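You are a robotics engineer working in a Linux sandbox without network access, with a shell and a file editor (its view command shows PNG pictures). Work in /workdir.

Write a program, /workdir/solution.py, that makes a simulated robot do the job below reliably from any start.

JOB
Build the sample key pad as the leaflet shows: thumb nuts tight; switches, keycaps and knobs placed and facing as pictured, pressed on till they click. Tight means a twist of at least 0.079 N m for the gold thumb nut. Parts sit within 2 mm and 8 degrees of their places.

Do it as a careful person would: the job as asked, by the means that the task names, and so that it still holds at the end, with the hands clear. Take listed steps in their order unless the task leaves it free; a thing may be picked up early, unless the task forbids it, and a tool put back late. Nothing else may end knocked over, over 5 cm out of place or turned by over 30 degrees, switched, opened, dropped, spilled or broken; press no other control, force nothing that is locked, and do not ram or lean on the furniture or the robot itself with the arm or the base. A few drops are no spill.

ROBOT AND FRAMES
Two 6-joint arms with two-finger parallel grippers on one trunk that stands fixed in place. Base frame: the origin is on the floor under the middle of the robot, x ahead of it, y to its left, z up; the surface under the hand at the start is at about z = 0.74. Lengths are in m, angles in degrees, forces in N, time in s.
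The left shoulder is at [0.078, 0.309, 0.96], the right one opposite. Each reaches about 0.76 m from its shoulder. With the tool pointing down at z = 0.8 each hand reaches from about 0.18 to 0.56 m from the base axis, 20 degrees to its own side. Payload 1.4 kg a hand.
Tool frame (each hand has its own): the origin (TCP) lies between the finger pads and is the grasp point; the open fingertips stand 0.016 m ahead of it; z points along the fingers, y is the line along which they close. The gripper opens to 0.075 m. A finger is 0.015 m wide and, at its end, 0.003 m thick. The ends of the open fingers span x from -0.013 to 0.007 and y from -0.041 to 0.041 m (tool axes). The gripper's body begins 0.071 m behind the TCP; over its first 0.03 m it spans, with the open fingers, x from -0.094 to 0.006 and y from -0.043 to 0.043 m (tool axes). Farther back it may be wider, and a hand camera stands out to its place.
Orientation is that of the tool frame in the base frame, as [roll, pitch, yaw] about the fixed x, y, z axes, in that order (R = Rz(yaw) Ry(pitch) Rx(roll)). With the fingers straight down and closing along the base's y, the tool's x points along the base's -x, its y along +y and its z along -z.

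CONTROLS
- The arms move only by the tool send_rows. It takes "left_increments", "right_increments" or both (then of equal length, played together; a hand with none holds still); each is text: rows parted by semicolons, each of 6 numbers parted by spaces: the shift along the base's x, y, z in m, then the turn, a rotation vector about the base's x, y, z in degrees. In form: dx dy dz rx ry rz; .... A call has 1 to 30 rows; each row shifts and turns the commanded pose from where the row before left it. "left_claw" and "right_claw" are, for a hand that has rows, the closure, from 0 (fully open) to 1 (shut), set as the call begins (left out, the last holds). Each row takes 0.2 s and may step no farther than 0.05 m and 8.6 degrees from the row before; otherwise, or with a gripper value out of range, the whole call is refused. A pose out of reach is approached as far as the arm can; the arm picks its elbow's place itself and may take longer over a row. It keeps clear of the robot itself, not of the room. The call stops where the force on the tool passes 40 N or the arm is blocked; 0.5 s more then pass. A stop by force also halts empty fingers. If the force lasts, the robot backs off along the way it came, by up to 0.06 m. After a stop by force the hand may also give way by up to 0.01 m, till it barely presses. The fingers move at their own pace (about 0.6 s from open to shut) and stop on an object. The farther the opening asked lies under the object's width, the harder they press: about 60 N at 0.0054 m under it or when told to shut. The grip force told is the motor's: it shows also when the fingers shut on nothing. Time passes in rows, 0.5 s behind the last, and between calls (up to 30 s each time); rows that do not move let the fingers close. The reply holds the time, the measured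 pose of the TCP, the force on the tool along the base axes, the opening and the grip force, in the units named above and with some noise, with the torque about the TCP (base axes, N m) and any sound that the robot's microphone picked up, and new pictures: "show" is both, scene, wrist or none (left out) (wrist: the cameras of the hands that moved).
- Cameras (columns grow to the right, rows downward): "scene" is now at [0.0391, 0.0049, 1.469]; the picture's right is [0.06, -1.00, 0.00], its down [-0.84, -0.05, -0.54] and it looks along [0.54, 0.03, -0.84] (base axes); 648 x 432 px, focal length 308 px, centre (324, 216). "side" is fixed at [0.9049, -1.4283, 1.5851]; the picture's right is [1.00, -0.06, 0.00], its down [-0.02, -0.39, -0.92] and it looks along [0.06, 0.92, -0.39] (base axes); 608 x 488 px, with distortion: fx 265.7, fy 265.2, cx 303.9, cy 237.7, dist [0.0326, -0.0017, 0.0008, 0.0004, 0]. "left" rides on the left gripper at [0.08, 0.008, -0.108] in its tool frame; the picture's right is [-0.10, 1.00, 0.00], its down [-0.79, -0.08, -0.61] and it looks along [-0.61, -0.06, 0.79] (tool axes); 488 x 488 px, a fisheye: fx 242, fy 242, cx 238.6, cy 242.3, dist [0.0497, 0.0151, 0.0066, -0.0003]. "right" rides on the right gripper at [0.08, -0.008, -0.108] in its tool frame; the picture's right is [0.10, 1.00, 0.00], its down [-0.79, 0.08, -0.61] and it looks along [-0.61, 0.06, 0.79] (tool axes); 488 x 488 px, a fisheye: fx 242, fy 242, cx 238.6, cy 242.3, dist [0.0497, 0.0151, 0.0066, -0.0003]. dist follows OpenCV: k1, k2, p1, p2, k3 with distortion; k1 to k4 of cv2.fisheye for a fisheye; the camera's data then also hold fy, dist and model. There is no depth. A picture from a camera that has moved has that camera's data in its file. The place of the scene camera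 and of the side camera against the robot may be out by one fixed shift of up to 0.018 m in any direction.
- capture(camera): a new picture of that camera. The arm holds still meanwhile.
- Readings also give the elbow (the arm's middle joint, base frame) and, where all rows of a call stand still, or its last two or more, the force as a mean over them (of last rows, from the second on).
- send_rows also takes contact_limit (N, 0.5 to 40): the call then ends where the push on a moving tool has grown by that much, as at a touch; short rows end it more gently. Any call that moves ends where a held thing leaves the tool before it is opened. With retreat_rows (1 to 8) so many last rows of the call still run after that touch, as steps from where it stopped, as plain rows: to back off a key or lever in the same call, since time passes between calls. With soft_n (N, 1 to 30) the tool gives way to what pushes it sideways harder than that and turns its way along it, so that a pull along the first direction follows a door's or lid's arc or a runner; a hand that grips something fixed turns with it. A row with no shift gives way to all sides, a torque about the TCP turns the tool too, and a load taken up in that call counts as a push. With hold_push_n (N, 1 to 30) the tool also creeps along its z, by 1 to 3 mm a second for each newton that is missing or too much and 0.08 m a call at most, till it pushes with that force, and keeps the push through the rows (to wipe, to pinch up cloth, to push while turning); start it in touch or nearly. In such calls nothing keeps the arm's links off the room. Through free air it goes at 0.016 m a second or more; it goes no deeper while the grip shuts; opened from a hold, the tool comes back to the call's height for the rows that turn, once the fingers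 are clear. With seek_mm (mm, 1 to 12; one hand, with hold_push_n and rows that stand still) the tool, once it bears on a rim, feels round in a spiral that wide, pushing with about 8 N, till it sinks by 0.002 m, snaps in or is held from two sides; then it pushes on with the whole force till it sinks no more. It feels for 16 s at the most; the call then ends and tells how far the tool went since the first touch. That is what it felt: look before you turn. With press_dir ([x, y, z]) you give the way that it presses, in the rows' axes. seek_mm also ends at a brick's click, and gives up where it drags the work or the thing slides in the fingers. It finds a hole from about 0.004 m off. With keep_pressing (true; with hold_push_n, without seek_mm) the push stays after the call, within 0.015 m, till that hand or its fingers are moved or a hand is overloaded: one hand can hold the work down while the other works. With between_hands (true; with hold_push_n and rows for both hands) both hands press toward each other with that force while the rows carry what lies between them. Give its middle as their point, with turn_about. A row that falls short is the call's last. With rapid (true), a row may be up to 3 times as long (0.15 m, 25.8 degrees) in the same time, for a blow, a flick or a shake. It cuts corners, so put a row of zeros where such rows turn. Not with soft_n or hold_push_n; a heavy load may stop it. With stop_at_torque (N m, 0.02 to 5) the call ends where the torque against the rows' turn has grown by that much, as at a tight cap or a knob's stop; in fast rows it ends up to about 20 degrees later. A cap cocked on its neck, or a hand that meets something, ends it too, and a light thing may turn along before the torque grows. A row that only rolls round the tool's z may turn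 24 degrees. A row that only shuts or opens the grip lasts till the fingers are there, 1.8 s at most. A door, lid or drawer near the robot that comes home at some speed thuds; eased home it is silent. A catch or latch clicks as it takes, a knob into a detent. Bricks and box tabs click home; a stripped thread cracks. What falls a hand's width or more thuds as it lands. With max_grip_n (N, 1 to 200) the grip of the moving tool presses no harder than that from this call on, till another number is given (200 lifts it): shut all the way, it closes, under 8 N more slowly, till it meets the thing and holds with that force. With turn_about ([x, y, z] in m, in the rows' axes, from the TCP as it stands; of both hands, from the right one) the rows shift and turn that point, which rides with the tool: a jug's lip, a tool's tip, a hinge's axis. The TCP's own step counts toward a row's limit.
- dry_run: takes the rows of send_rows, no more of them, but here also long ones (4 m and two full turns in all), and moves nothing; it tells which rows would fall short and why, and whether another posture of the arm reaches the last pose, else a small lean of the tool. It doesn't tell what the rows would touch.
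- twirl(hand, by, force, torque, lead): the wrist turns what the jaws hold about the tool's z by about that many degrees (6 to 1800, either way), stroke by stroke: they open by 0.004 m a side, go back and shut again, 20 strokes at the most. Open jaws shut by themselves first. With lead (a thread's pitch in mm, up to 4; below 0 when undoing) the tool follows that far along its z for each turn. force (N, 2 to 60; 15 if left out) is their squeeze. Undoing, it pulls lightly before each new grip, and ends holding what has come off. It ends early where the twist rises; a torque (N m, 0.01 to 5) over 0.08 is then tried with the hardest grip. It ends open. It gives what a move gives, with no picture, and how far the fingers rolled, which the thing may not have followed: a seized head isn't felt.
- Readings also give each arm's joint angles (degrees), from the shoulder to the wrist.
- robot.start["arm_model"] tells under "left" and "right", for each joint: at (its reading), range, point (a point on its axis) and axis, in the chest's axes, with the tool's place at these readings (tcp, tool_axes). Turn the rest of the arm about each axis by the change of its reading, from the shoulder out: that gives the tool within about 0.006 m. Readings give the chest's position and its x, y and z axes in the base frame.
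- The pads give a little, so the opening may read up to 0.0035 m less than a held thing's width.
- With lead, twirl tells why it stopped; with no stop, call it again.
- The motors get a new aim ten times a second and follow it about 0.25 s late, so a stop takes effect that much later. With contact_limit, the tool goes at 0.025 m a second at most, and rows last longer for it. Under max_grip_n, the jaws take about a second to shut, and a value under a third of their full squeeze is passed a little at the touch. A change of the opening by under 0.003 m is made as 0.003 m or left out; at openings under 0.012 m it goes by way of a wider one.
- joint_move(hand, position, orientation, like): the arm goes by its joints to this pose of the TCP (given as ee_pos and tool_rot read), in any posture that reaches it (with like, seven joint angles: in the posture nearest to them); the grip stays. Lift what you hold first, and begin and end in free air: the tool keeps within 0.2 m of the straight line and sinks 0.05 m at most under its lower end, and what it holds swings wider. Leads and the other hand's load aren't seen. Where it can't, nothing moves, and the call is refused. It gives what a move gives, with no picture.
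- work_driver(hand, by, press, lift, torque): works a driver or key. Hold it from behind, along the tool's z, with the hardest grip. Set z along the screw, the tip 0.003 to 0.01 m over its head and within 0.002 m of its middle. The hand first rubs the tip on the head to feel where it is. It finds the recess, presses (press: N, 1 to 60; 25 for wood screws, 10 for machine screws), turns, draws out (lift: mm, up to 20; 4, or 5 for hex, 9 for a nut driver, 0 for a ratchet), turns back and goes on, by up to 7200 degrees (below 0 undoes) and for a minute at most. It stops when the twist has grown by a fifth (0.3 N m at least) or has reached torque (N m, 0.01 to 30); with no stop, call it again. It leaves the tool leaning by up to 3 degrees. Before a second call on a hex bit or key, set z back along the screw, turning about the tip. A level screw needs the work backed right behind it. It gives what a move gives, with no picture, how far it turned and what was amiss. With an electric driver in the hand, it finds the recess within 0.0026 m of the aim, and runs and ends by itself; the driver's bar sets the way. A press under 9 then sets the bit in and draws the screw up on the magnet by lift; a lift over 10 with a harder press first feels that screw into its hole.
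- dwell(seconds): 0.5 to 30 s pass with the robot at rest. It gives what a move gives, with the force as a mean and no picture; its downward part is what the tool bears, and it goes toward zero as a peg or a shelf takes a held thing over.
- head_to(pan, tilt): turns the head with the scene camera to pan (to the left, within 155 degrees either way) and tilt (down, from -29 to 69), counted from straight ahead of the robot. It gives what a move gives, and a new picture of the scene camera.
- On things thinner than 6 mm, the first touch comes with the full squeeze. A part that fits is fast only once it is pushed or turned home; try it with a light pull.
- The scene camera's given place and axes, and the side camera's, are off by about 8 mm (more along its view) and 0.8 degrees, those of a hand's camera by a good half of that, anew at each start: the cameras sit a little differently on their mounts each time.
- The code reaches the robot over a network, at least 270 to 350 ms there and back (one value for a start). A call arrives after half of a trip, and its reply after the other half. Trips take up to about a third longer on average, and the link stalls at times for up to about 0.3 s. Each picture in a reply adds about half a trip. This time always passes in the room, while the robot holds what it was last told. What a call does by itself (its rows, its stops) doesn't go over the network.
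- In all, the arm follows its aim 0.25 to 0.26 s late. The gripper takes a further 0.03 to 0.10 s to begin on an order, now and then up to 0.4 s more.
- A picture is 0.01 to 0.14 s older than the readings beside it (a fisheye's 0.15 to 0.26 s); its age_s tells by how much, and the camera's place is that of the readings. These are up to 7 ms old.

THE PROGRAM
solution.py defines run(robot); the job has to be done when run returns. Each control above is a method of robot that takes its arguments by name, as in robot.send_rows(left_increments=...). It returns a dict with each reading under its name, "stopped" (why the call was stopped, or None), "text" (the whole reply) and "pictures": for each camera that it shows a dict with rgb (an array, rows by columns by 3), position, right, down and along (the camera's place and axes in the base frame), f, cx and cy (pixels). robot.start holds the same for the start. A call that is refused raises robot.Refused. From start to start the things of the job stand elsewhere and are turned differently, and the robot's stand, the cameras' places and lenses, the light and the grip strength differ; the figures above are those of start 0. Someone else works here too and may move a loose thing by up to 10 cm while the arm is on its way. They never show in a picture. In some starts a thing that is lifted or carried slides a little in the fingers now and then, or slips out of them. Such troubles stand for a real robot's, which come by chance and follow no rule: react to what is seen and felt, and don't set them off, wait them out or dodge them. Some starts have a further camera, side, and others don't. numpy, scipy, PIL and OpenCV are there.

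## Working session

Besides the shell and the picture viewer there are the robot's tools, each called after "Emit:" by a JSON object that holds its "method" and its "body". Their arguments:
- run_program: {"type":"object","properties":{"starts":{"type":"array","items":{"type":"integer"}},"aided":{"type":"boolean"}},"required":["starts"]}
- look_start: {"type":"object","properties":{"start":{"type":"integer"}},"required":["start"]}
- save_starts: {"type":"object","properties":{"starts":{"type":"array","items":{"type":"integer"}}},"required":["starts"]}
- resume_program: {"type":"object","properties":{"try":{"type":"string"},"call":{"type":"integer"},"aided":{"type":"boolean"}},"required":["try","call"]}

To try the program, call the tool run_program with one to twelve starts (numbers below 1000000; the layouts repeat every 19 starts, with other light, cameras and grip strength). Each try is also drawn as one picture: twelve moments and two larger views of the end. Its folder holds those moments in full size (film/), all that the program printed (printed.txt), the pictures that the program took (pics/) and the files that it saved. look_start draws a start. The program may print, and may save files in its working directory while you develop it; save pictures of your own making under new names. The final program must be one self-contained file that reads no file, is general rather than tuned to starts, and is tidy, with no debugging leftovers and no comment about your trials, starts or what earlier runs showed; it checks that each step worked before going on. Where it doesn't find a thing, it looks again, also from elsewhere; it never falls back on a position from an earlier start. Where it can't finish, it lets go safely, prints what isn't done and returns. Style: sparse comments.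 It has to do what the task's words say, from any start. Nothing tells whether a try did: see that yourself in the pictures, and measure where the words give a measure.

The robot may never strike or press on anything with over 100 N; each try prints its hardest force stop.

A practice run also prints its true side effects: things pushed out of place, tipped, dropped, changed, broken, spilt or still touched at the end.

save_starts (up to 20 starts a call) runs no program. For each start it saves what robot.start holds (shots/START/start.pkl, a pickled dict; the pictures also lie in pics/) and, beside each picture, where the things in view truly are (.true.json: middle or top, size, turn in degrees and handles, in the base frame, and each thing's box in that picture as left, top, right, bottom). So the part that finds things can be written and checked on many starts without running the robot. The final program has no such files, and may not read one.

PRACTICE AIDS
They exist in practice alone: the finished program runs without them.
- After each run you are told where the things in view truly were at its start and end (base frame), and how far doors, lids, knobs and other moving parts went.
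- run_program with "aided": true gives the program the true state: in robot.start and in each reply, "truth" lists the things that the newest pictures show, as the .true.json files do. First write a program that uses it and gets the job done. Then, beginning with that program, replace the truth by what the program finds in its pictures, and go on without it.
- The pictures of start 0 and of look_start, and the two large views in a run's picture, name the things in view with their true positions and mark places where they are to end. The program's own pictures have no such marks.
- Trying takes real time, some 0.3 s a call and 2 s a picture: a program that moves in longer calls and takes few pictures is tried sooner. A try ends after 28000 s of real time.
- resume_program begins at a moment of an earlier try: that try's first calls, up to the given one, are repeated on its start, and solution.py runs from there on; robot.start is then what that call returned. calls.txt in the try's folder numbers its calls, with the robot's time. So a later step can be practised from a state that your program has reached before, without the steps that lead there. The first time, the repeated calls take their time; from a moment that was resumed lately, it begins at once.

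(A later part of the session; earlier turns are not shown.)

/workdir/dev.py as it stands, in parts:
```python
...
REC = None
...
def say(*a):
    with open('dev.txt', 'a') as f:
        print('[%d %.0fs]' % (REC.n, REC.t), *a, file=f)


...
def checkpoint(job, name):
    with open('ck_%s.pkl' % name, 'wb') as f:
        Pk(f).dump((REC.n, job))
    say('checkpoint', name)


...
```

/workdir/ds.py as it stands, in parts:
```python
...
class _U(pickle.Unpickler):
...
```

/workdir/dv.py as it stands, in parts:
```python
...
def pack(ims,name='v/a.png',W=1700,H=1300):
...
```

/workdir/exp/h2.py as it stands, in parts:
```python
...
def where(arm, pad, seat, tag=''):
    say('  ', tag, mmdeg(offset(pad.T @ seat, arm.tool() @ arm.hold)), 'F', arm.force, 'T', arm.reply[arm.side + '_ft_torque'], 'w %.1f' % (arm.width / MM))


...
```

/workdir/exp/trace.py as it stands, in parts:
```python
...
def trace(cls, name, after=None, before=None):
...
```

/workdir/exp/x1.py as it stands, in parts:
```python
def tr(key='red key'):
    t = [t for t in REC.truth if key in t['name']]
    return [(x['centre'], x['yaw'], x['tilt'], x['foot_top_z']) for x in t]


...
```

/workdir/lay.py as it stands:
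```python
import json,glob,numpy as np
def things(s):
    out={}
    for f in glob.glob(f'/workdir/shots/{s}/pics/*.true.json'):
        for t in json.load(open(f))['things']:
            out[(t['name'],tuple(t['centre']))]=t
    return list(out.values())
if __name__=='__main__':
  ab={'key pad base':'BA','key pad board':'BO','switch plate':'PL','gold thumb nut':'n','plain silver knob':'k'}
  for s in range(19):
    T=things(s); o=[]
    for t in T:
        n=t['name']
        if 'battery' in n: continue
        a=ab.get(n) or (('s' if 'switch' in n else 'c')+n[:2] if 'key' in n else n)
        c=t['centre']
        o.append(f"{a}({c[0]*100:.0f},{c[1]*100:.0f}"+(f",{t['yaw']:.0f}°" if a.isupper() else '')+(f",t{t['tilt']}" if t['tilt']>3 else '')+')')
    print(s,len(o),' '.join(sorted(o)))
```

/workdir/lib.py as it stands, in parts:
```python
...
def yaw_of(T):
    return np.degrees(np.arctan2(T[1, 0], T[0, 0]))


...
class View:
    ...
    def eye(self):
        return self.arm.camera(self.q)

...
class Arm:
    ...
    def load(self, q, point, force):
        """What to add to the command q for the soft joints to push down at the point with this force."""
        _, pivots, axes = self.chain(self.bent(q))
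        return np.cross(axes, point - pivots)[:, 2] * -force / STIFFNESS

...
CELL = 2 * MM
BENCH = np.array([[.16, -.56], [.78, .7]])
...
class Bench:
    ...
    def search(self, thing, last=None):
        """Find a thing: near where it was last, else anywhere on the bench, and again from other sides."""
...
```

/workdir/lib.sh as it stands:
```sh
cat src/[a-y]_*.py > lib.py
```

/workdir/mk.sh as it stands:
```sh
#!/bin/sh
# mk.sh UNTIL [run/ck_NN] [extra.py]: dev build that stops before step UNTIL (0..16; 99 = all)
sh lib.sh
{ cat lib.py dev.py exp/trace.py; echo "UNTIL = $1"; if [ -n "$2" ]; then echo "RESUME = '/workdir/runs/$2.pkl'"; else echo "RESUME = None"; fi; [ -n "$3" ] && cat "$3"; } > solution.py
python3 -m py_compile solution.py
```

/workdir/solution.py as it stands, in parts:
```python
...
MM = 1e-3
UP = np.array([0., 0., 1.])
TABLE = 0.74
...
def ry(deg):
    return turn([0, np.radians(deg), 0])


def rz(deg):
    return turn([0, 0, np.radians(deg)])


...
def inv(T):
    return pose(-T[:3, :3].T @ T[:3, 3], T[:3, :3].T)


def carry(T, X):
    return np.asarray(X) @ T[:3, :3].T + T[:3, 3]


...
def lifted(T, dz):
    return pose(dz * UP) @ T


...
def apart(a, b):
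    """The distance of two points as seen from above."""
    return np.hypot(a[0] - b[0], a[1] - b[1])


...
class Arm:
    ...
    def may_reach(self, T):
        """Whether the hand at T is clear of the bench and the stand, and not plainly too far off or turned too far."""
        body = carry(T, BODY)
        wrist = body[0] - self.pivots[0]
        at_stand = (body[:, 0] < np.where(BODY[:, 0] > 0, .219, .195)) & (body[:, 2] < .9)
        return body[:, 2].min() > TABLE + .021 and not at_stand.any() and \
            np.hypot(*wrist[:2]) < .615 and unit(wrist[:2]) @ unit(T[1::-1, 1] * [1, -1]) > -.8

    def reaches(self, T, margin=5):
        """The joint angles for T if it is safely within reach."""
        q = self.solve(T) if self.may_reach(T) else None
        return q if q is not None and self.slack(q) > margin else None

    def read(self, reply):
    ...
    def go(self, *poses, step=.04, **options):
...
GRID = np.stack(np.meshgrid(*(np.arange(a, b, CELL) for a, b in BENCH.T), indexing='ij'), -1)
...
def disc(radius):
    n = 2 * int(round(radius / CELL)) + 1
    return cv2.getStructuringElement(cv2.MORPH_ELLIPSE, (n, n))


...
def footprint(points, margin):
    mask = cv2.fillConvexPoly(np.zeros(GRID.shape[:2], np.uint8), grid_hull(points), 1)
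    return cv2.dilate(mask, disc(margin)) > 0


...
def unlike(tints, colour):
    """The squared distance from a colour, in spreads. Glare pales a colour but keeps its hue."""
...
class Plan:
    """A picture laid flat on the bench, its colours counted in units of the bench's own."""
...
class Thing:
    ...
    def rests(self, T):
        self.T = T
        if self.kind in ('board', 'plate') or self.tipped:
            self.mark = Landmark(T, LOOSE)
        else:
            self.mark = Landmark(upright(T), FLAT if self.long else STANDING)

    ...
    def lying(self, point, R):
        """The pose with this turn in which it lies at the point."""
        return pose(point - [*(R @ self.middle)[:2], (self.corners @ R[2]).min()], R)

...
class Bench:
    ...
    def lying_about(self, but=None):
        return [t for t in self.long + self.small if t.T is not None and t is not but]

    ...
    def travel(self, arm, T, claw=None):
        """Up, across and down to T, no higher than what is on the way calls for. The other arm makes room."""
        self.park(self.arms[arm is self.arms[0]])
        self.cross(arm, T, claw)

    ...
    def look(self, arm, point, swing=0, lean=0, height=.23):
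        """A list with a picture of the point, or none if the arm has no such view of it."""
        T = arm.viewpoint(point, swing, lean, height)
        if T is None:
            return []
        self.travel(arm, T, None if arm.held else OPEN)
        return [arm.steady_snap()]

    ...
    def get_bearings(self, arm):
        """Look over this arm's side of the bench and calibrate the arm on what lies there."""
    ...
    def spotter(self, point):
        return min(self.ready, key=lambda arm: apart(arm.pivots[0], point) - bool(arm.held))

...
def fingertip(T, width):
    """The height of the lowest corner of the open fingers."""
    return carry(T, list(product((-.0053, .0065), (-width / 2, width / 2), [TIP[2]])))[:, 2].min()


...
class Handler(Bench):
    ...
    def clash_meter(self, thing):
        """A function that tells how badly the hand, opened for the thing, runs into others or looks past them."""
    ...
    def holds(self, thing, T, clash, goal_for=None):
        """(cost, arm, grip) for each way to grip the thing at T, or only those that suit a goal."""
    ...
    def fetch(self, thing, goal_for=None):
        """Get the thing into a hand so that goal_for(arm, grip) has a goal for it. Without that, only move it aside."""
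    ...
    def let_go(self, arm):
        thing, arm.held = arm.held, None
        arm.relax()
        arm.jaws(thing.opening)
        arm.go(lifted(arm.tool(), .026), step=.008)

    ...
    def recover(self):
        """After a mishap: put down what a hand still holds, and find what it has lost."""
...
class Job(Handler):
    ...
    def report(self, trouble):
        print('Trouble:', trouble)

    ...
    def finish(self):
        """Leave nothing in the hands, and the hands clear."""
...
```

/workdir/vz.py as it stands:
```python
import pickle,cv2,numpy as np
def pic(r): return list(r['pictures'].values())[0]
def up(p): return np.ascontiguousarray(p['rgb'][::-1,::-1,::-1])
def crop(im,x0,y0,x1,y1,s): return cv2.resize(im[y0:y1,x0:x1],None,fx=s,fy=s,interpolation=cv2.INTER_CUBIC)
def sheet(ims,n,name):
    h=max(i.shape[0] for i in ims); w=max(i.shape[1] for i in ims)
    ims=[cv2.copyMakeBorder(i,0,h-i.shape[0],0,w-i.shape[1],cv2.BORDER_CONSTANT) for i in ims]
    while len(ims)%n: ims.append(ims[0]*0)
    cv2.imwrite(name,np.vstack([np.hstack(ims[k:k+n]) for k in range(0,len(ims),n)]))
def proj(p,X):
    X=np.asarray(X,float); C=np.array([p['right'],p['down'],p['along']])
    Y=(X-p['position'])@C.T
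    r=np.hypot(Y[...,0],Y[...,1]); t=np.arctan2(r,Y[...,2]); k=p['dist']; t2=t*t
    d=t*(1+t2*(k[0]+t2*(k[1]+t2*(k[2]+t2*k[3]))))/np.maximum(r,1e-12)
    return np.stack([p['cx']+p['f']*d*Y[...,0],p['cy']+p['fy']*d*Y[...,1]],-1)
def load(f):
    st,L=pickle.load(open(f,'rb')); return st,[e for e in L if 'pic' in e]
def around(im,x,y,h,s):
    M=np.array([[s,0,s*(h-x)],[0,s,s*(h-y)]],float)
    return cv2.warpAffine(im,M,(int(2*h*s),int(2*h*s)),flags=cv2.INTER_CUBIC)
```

View /workdir/v/a.png

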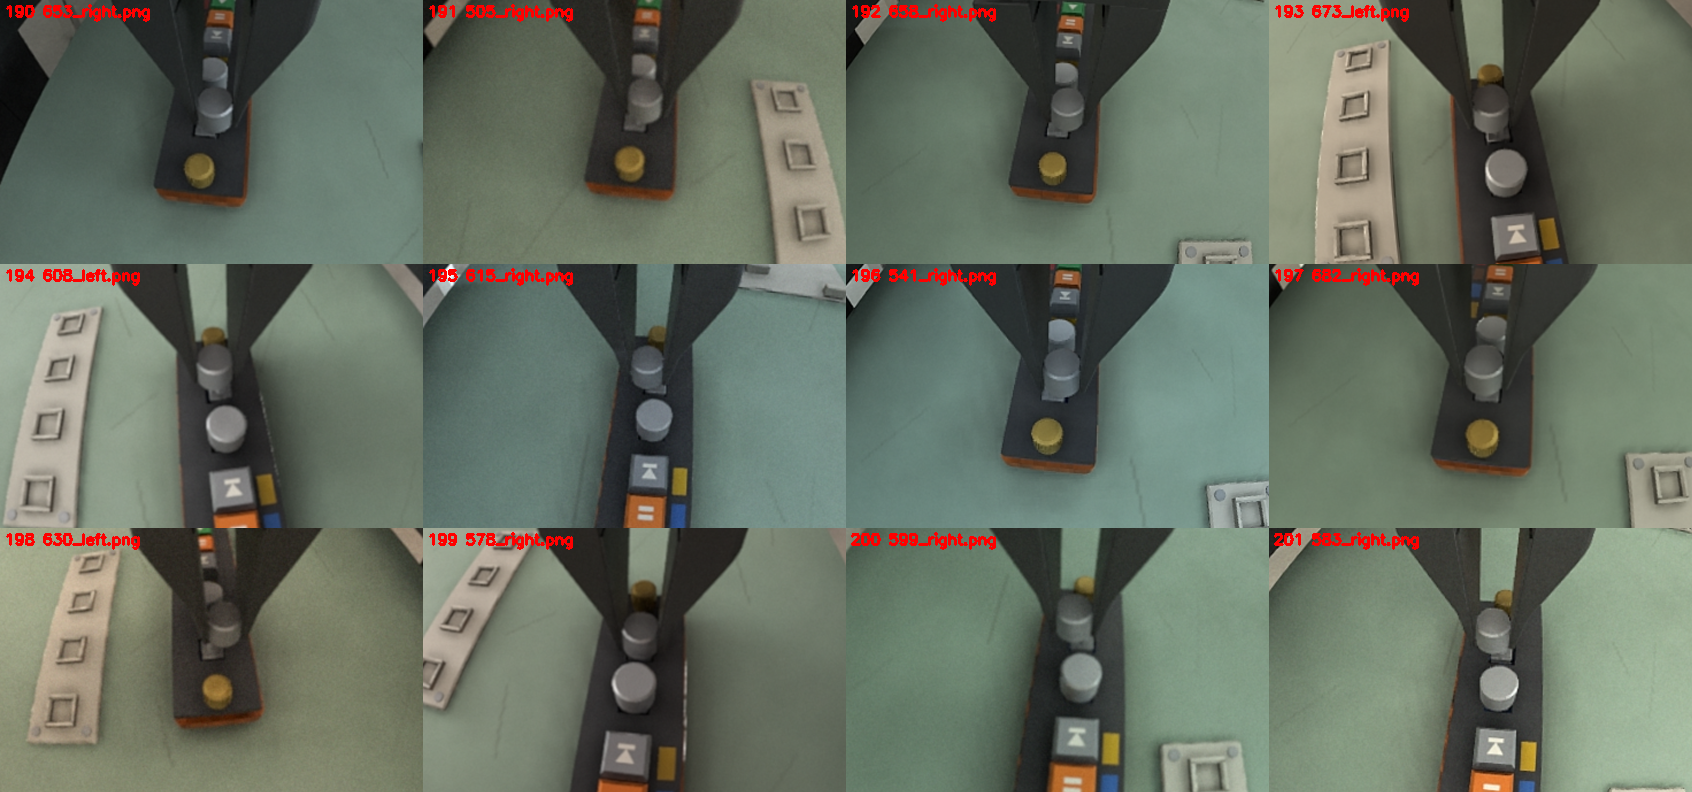

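```bash
cd /workdir; export OMP_NUM_THREADS=1; python3 - <<'E'
import cv2,numpy as np,os,glob,json
from dv import pack
ims=[]
for s,call in ((190,279),(195,229),(195,331)):
    d=f'runs/055_start{s}'
    calls=[l.split() for l in open(d+'/calls.txt')]
    k=sum(c[3]=='capture' for c in calls[:call])
    fs=sorted((f for f in os.listdir(d+'/pics') if f.endswith('.png') and not f.startswith('000')),key=lambda f:int(f.split('_')[0]))
    print(s,[' '.join(c) for c in calls[call-4:call+5]])
    for j in (k-1,k,k+2):
        im=cv2.imread(f'{d}/pics/{fs[j]}')[::-1,::-1].copy(); cv2.putText(im,f'{s} call {call} {"before" if j<k else "after"}',(4,16),0,.5,(0,0,255),2); ims.append(cv2.resize(im[100:460,40:448],None,fx=1.05,fy=1.05))
pack(ims,'v/a.png',1300,1200)
E
python3 - <<'E'
from lay import *
import pickle
for s in range(19):
    T=things(s)
    b=[t for t in T if 'corroded' in t['name']] or [dict(centre=np.array(t['centre'])+[.115,.205,0]) for t in T if 'battery cover' in t['name']]
    S=np.array([t['centre'][:2] for t in T if t['size'][0]<.025 and 'red thumb' not in t['name'] and 'batt' not in t['name']])
    L=[t for t in T if t['name'] in('key pad base','key pad board','switch plate')]
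    d=np.linalg.norm(S[:,None]-S[None],axis=2)+np.eye(len(S))
    g=[]
    for t in L:
        a=np.radians(t['yaw']); R=np.array([[np.cos(a),-np.sin(a)],[np.sin(a),np.cos(a)]])
        q=np.abs((S-t['centre'][:2])@R)-np.array(t['size'][:2])/2
        g.append(np.linalg.norm(q.clip(0),axis=1).min())
    sh=np.array([[.078,.309],[.078,-.309]]); r=np.linalg.norm(S[:,None]-sh,axis=2).min(1)
    o=np.array(b[0]['centre'][:2]) if b else np.full(2,np.nan)
    print(s,len(S),'batt',o.round(2),'min sep',d.min().round(3),'to long',np.round(g,3),'r',r.min().round(2),r.max().round(2),'rel x',(S-o)[:,0].min().round(2),(S-o)[:,0].max().round(2),'y',(S-o)[:,1].min().round(2),(S-o)[:,1].max().round(2))
E
```

```text
190 ['276 646.3 s send_rows', '277 646.7 s capture', '278 648.5 s send_rows', '279 649.5 s joint_move', '280 651.8 s send_rows', '281 652.1 s capture', '282 652.7 s capture', '283 657.7 s send_rows', '284 658.0 s capture']
195 ['226 515.5 s send_rows', '227 515.9 s capture', '228 521.2 s send_rows', '229 522.2 s joint_move', '230 524.3 s send_rows', '231 524.6 s capture', '232 525.1 s capture', '233 528.6 s send_rows', '234 528.9 s capture']
195 ['328 752.6 s send_rows', '329 755.1 s send_rows', '330 756.7 s send_rows', '331 757.8 s joint_move', '332 759.0 s send_rows', '333 760.6 s send_rows', '334 765.1 s send_rows', '335 765.4 s capture', '336 769.2 s send_rows']
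0 12 batt [ 0.61 -0.46] min sep 0.047 to long [0.054 0.114 0.043] r 0.29 0.64 rel x -0.26 0.08 y 0.19 0.65
1 12 batt [nan nan] min sep 0.051 to long [0.051 0.056 0.044] r 0.22 0.54 rel x nan nan y nan nan
2 11 batt [ 0.56 -0.51] min sep 0.06 to long [0.03  0.009 0.04 ] r 0.22 0.56 rel x -0.33 0.01 y 0.27 0.68
3 12 batt [ 0.56 -0.41] min sep 0.049 to long [0.048 0.051 0.175] r 0.24 0.59 rel x -0.3 0.06 y 0.19 0.56
4 12 batt [ 0.56 -0.41] min sep 0.044 to long [0.03  0.121 0.036] r 0.3 0.6 rel x -0.22 0.06 y 0.23 0.64
5 8 batt [ 0.56 -0.51] min sep 0.053 to long [0.038 0.049 0.113] r 0.33 0.56 rel x -0.27 0.05 y 0.16 0.55
6 12 batt [nan nan] min sep 0.038 to long [0.035 0.144 0.05 ] r 0.31 0.6 rel x nan nan y nan nan
7 12 batt [ 0.56 -0.51] min sep 0.045 to long [0.033 0.076 0.137] r 0.34 0.64 rel x -0.29 0.14 y 0.24 0.57
8 12 batt [nan nan] min sep 0.041 to long [0.05  0.05  0.064] r 0.28 0.58 rel x nan nan y nan nan
9 12 batt [ 0.61 -0.46] min sep 0.041 to long [0.038 0.026 0.148] r 0.34 0.6 rel x -0.26 -0.01 y 0.19 0.59
10 12 batt [ 0.56 -0.41] min sep 0.035 to long [0.048 0.128 0.07 ] r 0.34 0.62 rel x -0.25 0.06 y 0.19 0.63
11 12 batt [nan nan] min sep 0.047 to long [0.059 0.121 0.102] r 0.28 0.58 rel x nan nan y nan nan
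12 11 batt [ 0.56 -0.51] min sep 0.042 to long [0.087 0.189 0.082] r 0.2 0.54 rel x -0.29 0.06 y 0.2 0.67
13 12 batt [nan nan] min sep 0.051 to long [0.049 0.269 0.121] r 0.32 0.61 rel x nan nan y nan nan
14 12 batt [ 0.56 -0.31] min sep 0.037 to long [0.041 0.032 0.033] r 0.27 0.57 rel x -0.26 0.02 y 0.23 0.62
15 12 batt [nan nan] min sep 0.048 to long [0.027 0.036 0.103] r 0.2 0.63 rel x nan nan y nan nan
16 12 batt [ 0.56 -0.41] min sep 0.041 to long [0.107 0.075 0.078] r 0.27 0.68 rel x -0.23 0.15 y 0.2 0.64
17 12 batt [ 0.61 -0.46] min sep 0.043 to long [0.04  0.132 0.074] r 0.33 0.61 rel x -0.3 0.07 y 0.15 0.6
18 11 batt [nan nan] min sep 0.046 to long [0.152 0.051 0.096] r 0.23 0.57 rel x nan nan y nan nan
```

View /workdir/v/a.png

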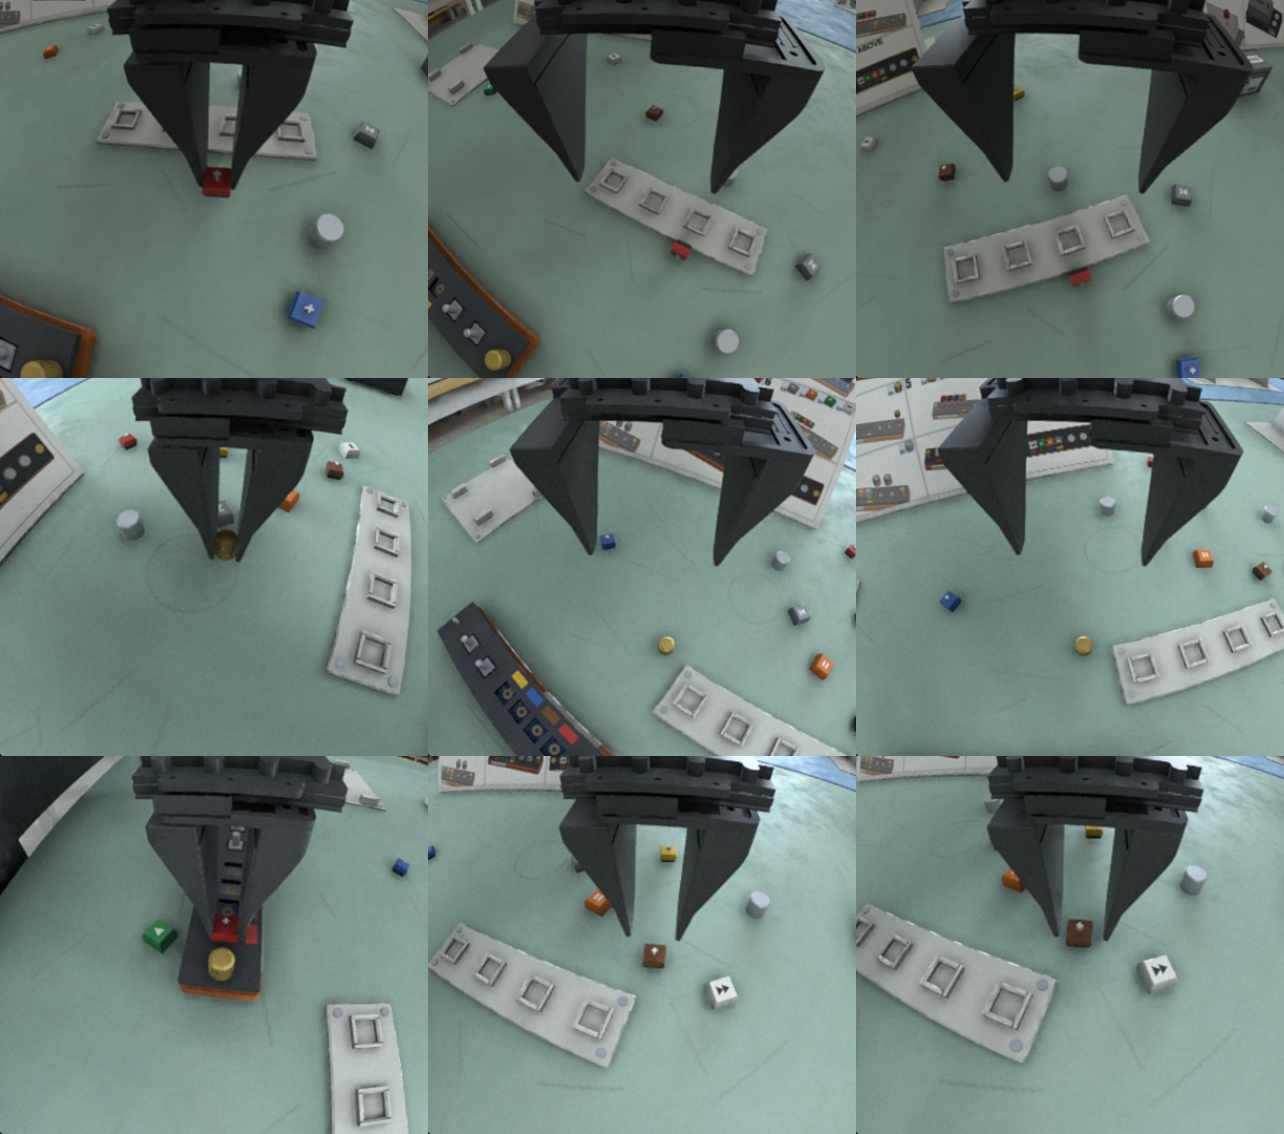

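```bash
cd /workdir; cat > exp/scramble.py <<'E'


SEEN = []
trace(Job, 'survey', before=lambda s, views: SEEN.extend(views))


def tell(job, thing, point):
    job.look(job.spotter(point), point * [1, 1, 0] + TABLE * UP, 0, 0, .22)
    key = thing.kind.replace('cap', 'keycap')
    ts = [t for t in REC.truth if thing.colour in t['name'] and key in t['name']]
    t = min(ts, key=lambda t: apart(t['centre'], point), default=None)
    return t and (t['centre'], 'tilt', t['tilt'], 'foot', t['foot_top_z'][0])


def scramble(robot):
    job = Job(robot)
    rng = np.random.default_rng(int(abs(job.arms[0].q).sum() * 1e7) % 99991)
    for arm in job.arms:
        job.get_bearings(arm)
    acc, cnt = np.zeros((2,) + GRID.shape[:2])
    for v in SEEN:
        P = Plan(v, 4 * MM)
        acc += (unlike(P.tints, 'white') < 16) & P.seen
        cnt += P.seen
    del SEEN[:]
    mask = ((acc > .6 * cnt) & (cnt > 1) & (GRID[..., 0] < .62) & (GRID[..., 1] > -.33)).astype(np.uint8)
    mask = cv2.dilate(cv2.morphologyEx(mask, cv2.MORPH_OPEN, disc(.012)), disc(.005)) > 0
    kinds = list(rng.permutation(['nut', 'knob', 'cap', 'switch', 'cap']))
    done, taken = [], []
    for kind in kinds:
        try:
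            job.recover()
            pool = [t for t in job.small if t.kind == kind and t.T is not None and not t.tipped and t.name not in [d[0] for d in done]]
            thing = pool[rng.integers(len(pool))]
            free = mask.copy()
            for t in job.lying_about(thing):
                free &= ~footprint(carry(t.T, t.corners), .028)
            for p in taken:
                free &= np.hypot(*(GRID - p[:2]).transpose(2, 0, 1)) > .038
            spots, clash = GRID[free], job.clash_meter(thing)
            tilt = rng.choice([0, 0, 0, 40, 70])
            for k in range(40):
                xy = spots[rng.integers(len(spots))]
                T = thing.lying(np.r_[xy, TABLE + .01], rz(rng.uniform(0, 360)) @ ry(tilt))
                def goal_for(arm, G):
                    P = T @ G
                    return T if arm.may_reach(P) and fingertip(P, .03) > TABLE + .009 and arm.reaches(P) is not None and arm.reaches(lifted(P, .03)) is not None and clash(lifted(P, .008)) < 20 else None
                if any(h[0] < 60 for h in job.holds(thing, thing.T, clash, goal_for)):
                    break
            else:
                continue
            arm, _ = job.fetch(thing, goal_for)
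            job.travel(arm, lifted(T @ inv(arm.hold), .018))
            arm.go(T @ inv(arm.hold), step=.005)
            job.let_go(arm)
            thing.rests(T)
            taken.append(np.r_[xy, 0])
            done.append((thing.name, np.r_[xy, TABLE]))
            say('DROPPED', thing.name, xy, tilt, '->', tell(job, thing, done[-1][1]))
        except Exception:
            say('SCRAMBLE', traceback.format_exc()[-300:])
    job.finish()
    return job, done


def fresh(robot, old):
    job = Job(robot)
    for arm, was in zip(job.arms, old.arms):
        arm.read(was.reply)
        arm.command, arm.aim = was.command, was.aim
    return job


def sort_out(job, done):
    for name, point in done:
        n0, t0 = REC.n, REC.t
        alike = [t for t in job.small if t.name == name]
        thing = min(alike, key=lambda t: .05 if t.T is None else apart(t.place, point))
        known = thing.T is not None
        for attempt in range(4):
            try:
                job.recover()
                for _ in range(4):
                    job.fetch(thing)
                    if not thing.tipped:
                        break
                break
            except Exception as e:
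                job.report(e)
        else:
            say('CASE FAILED', name, known, 'calls', n0, REC.n)
            continue
        say('CASE', name, 'known', known, 'calls', n0, REC.n, 'secs %d' % (REC.t - t0), 'attempts', attempt + 1, tell(job, thing, thing.place))


def main(robot):
    Job.recover = _recover
    old, done = scramble(robot)
    job = fresh(robot, old)
    checkpoint((job, done), 'fresh')
    for arm in job.arms:
        job.get_bearings(arm)
    del SEEN[:]
    checkpoint((job, done), 'surveyed')
    sort_out(job, done)
    job.finish()
    say('END')
E
sh mk.sh 99 "" exp/scramble.py && tail -5 solution.py
```

```text
    del SEEN[:]
    checkpoint((job, done), 'surveyed')
    sort_out(job, done)
    job.finish()
    say('END')
```

Emit:
{"method": "run_program", "body": {"starts": [209,212], "aided": true}}

```text
start 209: the program ran to its end; ended at 4203 s after 1708 calls; force stops 0; side effects: none; picture: runs/056_start209/film.png
truly, at the start (base frame, m): key pad base middle [0.454, 0.014, 0.755], turned -9.0 degrees; key pad board middle [0.417, 0.297, 0.752], turned -115.0 degrees; switch plate middle [0.582, 0.289, 0.758], turned -89.0 degrees; gold thumb nut middle [0.418, -0.159, 0.747], turned 106.0 degrees; plain silver knob middle [0.54, -0.168, 0.748], turned -33.0 degrees; gold thumb nut middle [0.605, -0.203, 0.747], turned -24.0 degrees; plain silver knob middle [0.396, -0.222, 0.748], turned -45.0 degrees; red key switch middle [0.69, -0.264, 0.748], turned -80.0 degrees; brown key switch middle [0.584, -0.06, 0.748], turned 172.0 degrees; blue key switch middle [0.351, -0.207, 0.748], turned 69.0 degrees; yellow key switch middle [0.682, -0.153, 0.748], turned 113.0 degrees; green play keycap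 middle [0.518, 0.192, 0.745], turned -55.0 degrees; orange pause keycap middle [0.607, 0.101, 0.745], turned -157.0 degrees; grey skip keycap middle [0.485, -0.274, 0.745], turned 59.0 degrees; corroded grey battery middle [0.61, -0.46, 0.766], turned -90.0 degrees
truly, at the end (base frame, m): key pad base middle [0.454, 0.014, 0.755], turned -9.0 degrees; key pad board middle [0.417, 0.297, 0.752], turned -115.0 degrees; switch plate middle [0.582, 0.289, 0.758], turned -89.0 degrees; gold thumb nut middle [0.399, 0.162, 0.747], turned 13.0 degrees; plain silver knob middle [0.479, -0.115, 0.755], turned -166.0 degrees; gold thumb nut middle [0.605, -0.203, 0.747], turned -24.0 degrees; plain silver knob middle [0.396, -0.222, 0.748], turned -45.0 degrees; brown key switch middle [0.479, -0.207, 0.754], turned -113.0 degrees; blue key switch middle [0.351, -0.207, 0.748], turned 69.0 degrees; yellow key switch middle [0.682, -0.153, 0.748], turned 113.0 degrees; white back keycap middle [0.497, 0.388, 0.749], turned 117.0 degrees; green play keycap middle [0.518, 0.192, 0.745], turned -55.0 degrees; orange pause keycap middle [0.442, 0.146, 0.745], turned -3.0 degrees; grey skip keycap middle [0.485, -0.274, 0.745], turned 59.0 degrees; battery cover middle [0.495, -0.665, 0.82], turned -90.0 degrees; red thumb nut middle [0.495, -0.722, 0.842], turned -90.0 degrees
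calls 1708 pictures 1039 sim 4202.6 MB 238 cpu 1751 real 4501

start 212: the program ran to its end; ended at 3424 s after 1468 calls; force stops 0; side effects: none; picture: runs/056_start212/film.png
truly, at the start (base frame, m): key pad base middle [0.475, 0.132, 0.755], turned -82.0 degrees; key pad board middle [0.347, 0.288, 0.75], turned -68.0 degrees; switch plate middle [0.515, 0.35, 0.758], turned -92.0 degrees; gold thumb nut middle [0.397, 0.109, 0.747], turned -91.0 degrees; plain silver knob middle [0.571, -0.11, 0.748], turned 73.0 degrees; gold thumb nut middle [0.572, -0.048, 0.747], turned 154.0 degrees; plain silver knob middle [0.618, 0.091, 0.748], turned -164.0 degrees; red key switch middle [0.26, -0.146, 0.748], turned -67.0 degrees; brown key switch middle [0.301, -0.062, 0.748], turned -121.0 degrees; blue key switch middle [0.603, 0.044, 0.748], turned -10.0 degrees; yellow key switch middle [0.395, -0.219, 0.748], turned -109.0 degrees; white back keycap middle [0.331, 0.152, 0.745], turned 46.0 degrees; green play keycap middle [0.285, 0.0, 0.745], turned -143.0 degrees; orange pause keycap middle [0.543, 0.004, 0.745], turned 100.0 degrees; grey skip keycap middle [0.305, 0.097, 0.745], turned -178.0 degrees
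truly, at the end (base frame, m): key pad base middle [0.475, 0.132, 0.755], turned -82.0 degrees; key pad board middle [0.347, 0.288, 0.75], turned -68.0 degrees; switch plate middle [0.516, 0.35, 0.758], turned -92.0 degrees; gold thumb nut middle [0.399, 0.109, 0.747], turned -94.0 degrees; plain silver knob middle [0.415, -0.088, 0.752], turned 26.0 degrees; gold thumb nut middle [0.371, 0.395, 0.747], turned 133.0 degrees; plain silver knob middle [0.618, 0.091, 0.748], turned -164.0 degrees; red key switch middle [0.26, -0.146, 0.748], turned -67.0 degrees; brown key switch middle [0.301, -0.062, 0.748], turned -121.0 degrees; blue key switch middle [0.436, 0.077, 0.748], turned -9.0 degrees; yellow key switch middle [0.395, -0.219, 0.748], turned -109.0 degrees; white back keycap middle [0.409, 0.153, 0.745], turned -90.0 degrees; green play keycap middle [0.285, 0.0, 0.745], turned -143.0 degrees; orange pause keycap middle [0.543, 0.004, 0.745], turned 100.0 degrees; grey skip keycap middle [0.439, 0.276, 0.748], turned 82.0 degrees; battery cover middle [0.445, -0.615, 0.82], turned -90.0 degrees
calls 1468 pictures 878 sim 3423.5 MB 230 cpu 1116 real 3407
```

```bash
cd /workdir; for s in 209 212; do echo == $s; grep "DROPPED\|CASE\|SCRAMBLE\|ERROR\|bearings\|STUCK\|found" runs/056_start$s/dev.txt | cut -c1-200; done
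```

```text
== 209
[43 80s] bearings left [ 0.1  -0.4  -0.41 -1.77  2.27 -2.03] missing ['grey cap', 'red switch'] sightings 35
[74 157s] bearings right [ 0.53  0.5  -0.38 -2.61  0.67  3.32] missing [] sightings 73
[91 205s] DROPPED orange cap [0.49 0.26] 70 -> ([0.496, 0.234, 0.753], 'tilt', 119, 'foot', 0.742)
[108 241s] DROPPED silver knob [ 0.49 -0.11] 0 -> ([0.479, -0.115, 0.755], 'tilt', 23, 'foot', 0.743)
[126 284s] DROPPED gold nut [0.51 0.32] 70 -> ([0.491, 0.316, 0.751], 'tilt', 90, 'foot', 0.741)
[142 313s] DROPPED white cap [0.52 0.39] 0 -> ([0.497, 0.388, 0.749], 'tilt', 17, 'foot', 0.74)
[158 345s] DROPPED brown switch [ 0.49 -0.21] 40 -> ([0.479, -0.207, 0.754], 'tilt', 24, 'foot', 0.743)
[202 425s] bearings left [-0.03 -0.23 -0.6  -1.65  2.28 -1.99] missing ['white cap', 'orange cap', 'grey cap', 'red switch', 'brown switch', 'gold nut', 'silver knob'] sightings 32
[234 504s] bearings right [ 0.46  0.51 -0.2  -2.86  0.64  3.26] missing ['white cap', 'orange cap', 'brown switch', 'gold nut', 'silver knob'] sightings 60
[256 569s]   found orange cap [0.51 0.24 0.75] tilt 118 [([0.496, 0.234, 0.753], -90.0, 119)]
[290 643s] CASE orange cap known False calls 234 287 secs 132 attempts 1 ([0.442, 0.146, 0.745], 'tilt', 0, 'foot', 0.74)
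[397 879s]   STUCK cannot find the silver knob
[505 1134s]   STUCK cannot find the silver knob
[613 1394s]   STUCK cannot find the silver knob
[721 1652s]   STUCK cannot find the silver knob
[721 1652s] CASE FAILED silver knob False calls 290 721
[781 1764s]   found gold nut [0.5  0.32 0.75] tilt 79 [([0.491, 0.316, 0.751], -78.0, 90)]
[792 1783s]   found gold nut [0.54 0.27 0.75] tilt 88 [([0.529, 0.261, 0.751], 137.0, 90)]
[824 1844s] CASE gold nut known False calls 721 821 secs 186 attempts 1 ([0.399, 0.162, 0.747], 'tilt', 0, 'foot', 0.74)
[917 2106s]   STUCK cannot find the white cap
[1013 2400s]   STUCK cannot find the white cap
[1108 2693s]   STUCK cannot find the white cap
[1202 2987s]   STUCK cannot find the white cap
[1202 2987s] CASE FAILED white cap False calls 824 1202
[1263 3149s]   found brown switch [ 0.49 -0.21  0.75] tilt 0 [([0.479, -0.207, 0.754], -113.0, 24)]
[1351 3348s]   found brown switch [ 0.49 -0.21  0.75] tilt 0 [([0.479, -0.207, 0.754], -113.0, 24)]
[1442 3553s]   found brown switch [0.79 0.34 0.75] tilt 0 [([0.479, -0.207, 0.754], -113.0, 24)]
[1442 3553s]   STUCK no hand can get at the brown switch
[1513 3727s]   found brown switch [0.79 0.34 0.75] tilt 0 [([0.479, -0.207, 0.754], -113.0, 24)]
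[1513 3727s]   STUCK no hand can get at the brown switch
[1585 3907s]   found brown switch [0.79 0.34 0.75] tilt 0 [([0.479, -0.207, 0.754], -113.0, 24)]
[1585 3907s]   STUCK no hand can get at the brown switch
[1707 4196s]   STUCK cannot find the brown switch
[1707 4196s] CASE FAILED brown switch False calls 1202 1707
== 212
[43 80s] bearings left [-0.02 -0.24  0.73  3.35 -0.42  1.47] missing ['red switch', 'yellow switch'] sightings 56
[81 161s] bearings right [-0.01  0.36  1.12  1.09 -2.03 -2.62] missing [] sightings 100
[97 210s] DROPPED grey cap [0.43 0.3 ] 70 -> ([0.439, 0.276, 0.748], 'tilt', 158, 'foot', 0.739)
[107 226s]   STUCK the left arm cannot reach there
[107 226s] SCRAMBLE ^^^^^^^^^^^^^^^^^^^^^^^^^^^^^^^^
[137 283s] DROPPED silver knob [ 0.41 -0.09] 40 -> ([0.415, -0.088, 0.752], 'tilt', 0, 'foot', 0.744)
[155 329s] DROPPED white cap [ 0.44 -0.06] 70 -> ([0.469, -0.045, 0.749], 'tilt', 96, 'foot', 0.739)
[176 379s] DROPPED gold nut [0.44 0.41] 0 -> ([0.46, 0.391, 0.751], 'tilt', 90, 'foot', 0.743)
[219 458s] bearings left [ 0.02 -0.12  0.54  3.48 -0.28  1.48] missing ['white cap', 'grey cap', 'red switch', 'yellow switch', 'gold nut', 'silver knob'] sightings 49
[257 554s] bearings right [-0.05  0.83  0.99  0.98 -2.07 -2.64] missing ['white cap', 'grey cap', 'gold nut', 'silver knob'] sightings 86
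[280 634s]   found grey cap [ 0.46 -0.04  0.75] tilt 108 [([0.439, 0.276, 0.748], 82.0, 158)]
[307 703s] CASE grey cap known False calls 257 303 secs 137 attempts 1 ([0.439, 0.276, 0.748], 'tilt', 158, 'foot', 0.739)
[328 736s]   found silver knob [0.36 0.02 0.75] tilt 88 [([0.415, -0.088, 0.752], 26.0, 0), ([0.618, 0.091, 0.748], -164.0, 0)]
[353 785s]   found silver knob [0.38 0.16 0.75] tilt 89 [([0.415, -0.088, 0.752], 26.0, 0), ([0.618, 0.091, 0.748], -164.0, 0)]
[386 856s]   found silver knob [0.42 0.28 0.75] tilt 99 [([0.415, -0.088, 0.752], 26.0, 0), ([0.618, 0.091, 0.748], -164.0, 0)]
[401 890s]   found silver knob [0.39 0.16 0.75] tilt 85 [([0.415, -0.088, 0.752], 26.0, 0), ([0.618, 0.091, 0.748], -164.0, 0)]
[490 1086s]   found silver knob [0.42 0.28 0.75] tilt 81 [([0.415, -0.088, 0.752], 26.0, 0), ([0.618, 0.091, 0.748], -164.0, 0)]
[598 1360s]   STUCK cannot find the silver knob
[658 1510s]   found silver knob [0.42 0.28 0.75] tilt 81 [([0.415, -0.088, 0.752], 26.0, 0), ([0.618, 0.091, 0.748], -164.0, 0)]
[746 1715s]   found silver knob [0.42 0.28 0.75] tilt 81 [([0.415, -0.088, 0.752], 26.0, 0), ([0.618, 0.091, 0.748], -164.0, 0)]
[820 1893s]   found silver knob [0.42 0.28 0.75] tilt 82 [([0.415, -0.088, 0.752], 26.0, 0), ([0.618, 0.091, 0.748], -164.0, 0)]
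[928 2175s]   STUCK cannot find the silver knob
[1002 2345s]   found silver knob [0.42 0.28 0.75] tilt 82 [([0.415, -0.088, 0.752], 26.0, 0), ([0.618, 0.091, 0.748], -164.0, 0)]
[1110 2633s]   STUCK cannot find the silver knob
[1170 2779s]   found silver knob [0.42 0.28 0.75] tilt 81 [([0.415, -0.088, 0.752], 26.0, 0), ([0.618, 0.091, 0.748], -164.0, 0)]
[1292 3091s]   STUCK cannot find the silver knob
[1292 3091s] CASE FAILED silver knob False calls 307 1292
[1314 3147s]   found white cap [0.4  0.16 0.75] tilt 92 [([0.412, 0.156, 0.749], -94.0, 96)]
[1377 3264s]   found white cap [0.38 0.16 0.75] tilt 91 [([0.399, 0.156, 0.749], 149.0, 96)]
[1396 3304s] CASE white cap known False calls 1292 1393 secs 206 attempts 1 ([0.409, 0.153, 0.745], 'tilt', 0, 'foot', 0.74)
[1446 3380s]   found gold nut [0.44 0.39 0.75] tilt 88 [([0.399, 0.109, 0.747], -94.0, 0), ([0.46, 0.391, 0.751], 58.0, 90)]
[1467 3420s] CASE gold nut known False calls 1396 1464 secs 111 attempts 1 ([0.371, 0.395, 0.747], 'tilt', 0, 'foot', 0.74)
```

```bash
cd /workdir; export OMP_NUM_THREADS=1; cat t10.py | head -20; python3 - <<'E'
from ds import *
from ds import _U
import lib,glob,re,lay
best={}
for f in sorted(glob.glob('runs/0[45]*/ck_14.pkl')):
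    best[int(re.search(r'start(\d+)',f).group(1))%19]=f
ims=[]
for k in sorted(best):
    n,J=_U(open(best[k],'rb')).load()
    t=J.tops[:,:570]
    im=np.dstack([np.where(t>.03,60,np.where(t>.015,120,np.where(t>0,180,255)))]*3).astype(np.uint8).copy()
    def poly(c,size,yaw,col):
        a=np.radians(yaw); R=np.array([[np.cos(a),-np.sin(a)],[np.sin(a),np.cos(a)]])
        P=np.array(c[:2])+np.array([[i*size[0]/2,j*size[1]/2] for i,j in((-1,-1),(1,-1),(1,1),(-1,1))])@R.T
        cv2.polylines(im,[((P-BENCH[0])/CELL)[:,::-1].round().astype(np.int32)],True,col,2)
    for t in lay.things(k):
        nme=t['name']
        col=(0,120,255) if 'base' in nme else (255,0,0) if 'board' in nme else (0,0,0) if 'plate' in nme else (0,0,255) if 'key switch' in nme else (0,160,0) if t['size'][0]<.025 else None
        if col: poly(t['centre'],t['size'],t['yaw'],col)
    poly(J.base.T[:3,3],(.19,.05),yaw_of(J.base.T),(255,0,255))
    im=np.ascontiguousarray(im[::-1,::-1]); cv2.putText(im,str(k),(5,300),0,1,(0,0,255),2); ims.append(cv2.resize(im,None,fx=.74,fy=.74,interpolation=cv2.INTER_AREA))
print(sorted(best))
pack(ims,'v/a.png',1700,1300)
E
```

```text
# offline planner test from checkpoints: t10.py run/ck ...
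import sys,time
from lib import *
exec(open('dev.py').read())
class R0: n=0;t=0;truth=None
REC=R0()
def desc(arm,P):
    h=yaw_of(P@pose(R=rz(90)))-90; return '%s sw%d p%d'%(arm.side[0],wrap(h-arm.bearing(P[:3,3])),round(np.degrees(np.arccos(-P[2,2]))))
def test(ck,extra=None):
    J=restore('runs/%s.pkl'%ck); log=[]; slow=[0]
    if extra: extra(J)
    def pick(arm,thing,G):
        P=thing.T@G; c=J.clash_meter(thing)(P); log.append('%s%s:%s%s'%(thing.name[:7] if thing.kind not in('nut','knob') else thing.kind,' T%d'%tilt_of(thing.T) if thing.tipped else '',desc(arm,P),' C%d'%c if c>25 else ''))
        J.heights(); arm.held,arm.hold,thing.T=thing,inv(thing.squared(G)),None; return True
    def put(arm,T):
        t=arm.held; arm.held=None; log[-1]+='>(%.2f,%.2f) %s'%(*T[:2,3],desc(arm,T@inv(arm.hold)))
        t.rests(t.lying(carry(T,t.middle)*[1,1,0]+TABLE*UP,rz(yaw_of(T@pose(R=rz(90)))-90)@ry(t.rest(tilt_of(T)))))
    def mount(arm,seat): arm.held=None
    def search(t,*a): raise Stuck('unknown '+t.name)
    J.pick,J.put,J.thread,J.screw_on,J.press_on,J.misfit,J.search=pick,put,mount,mount,mount,lambda *a:None,search
[0, 1, 2, 3, 4, 5, 6, 7, 8, 9, 10, 11, 12, 13, 14, 15, 16, 17, 18]
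```

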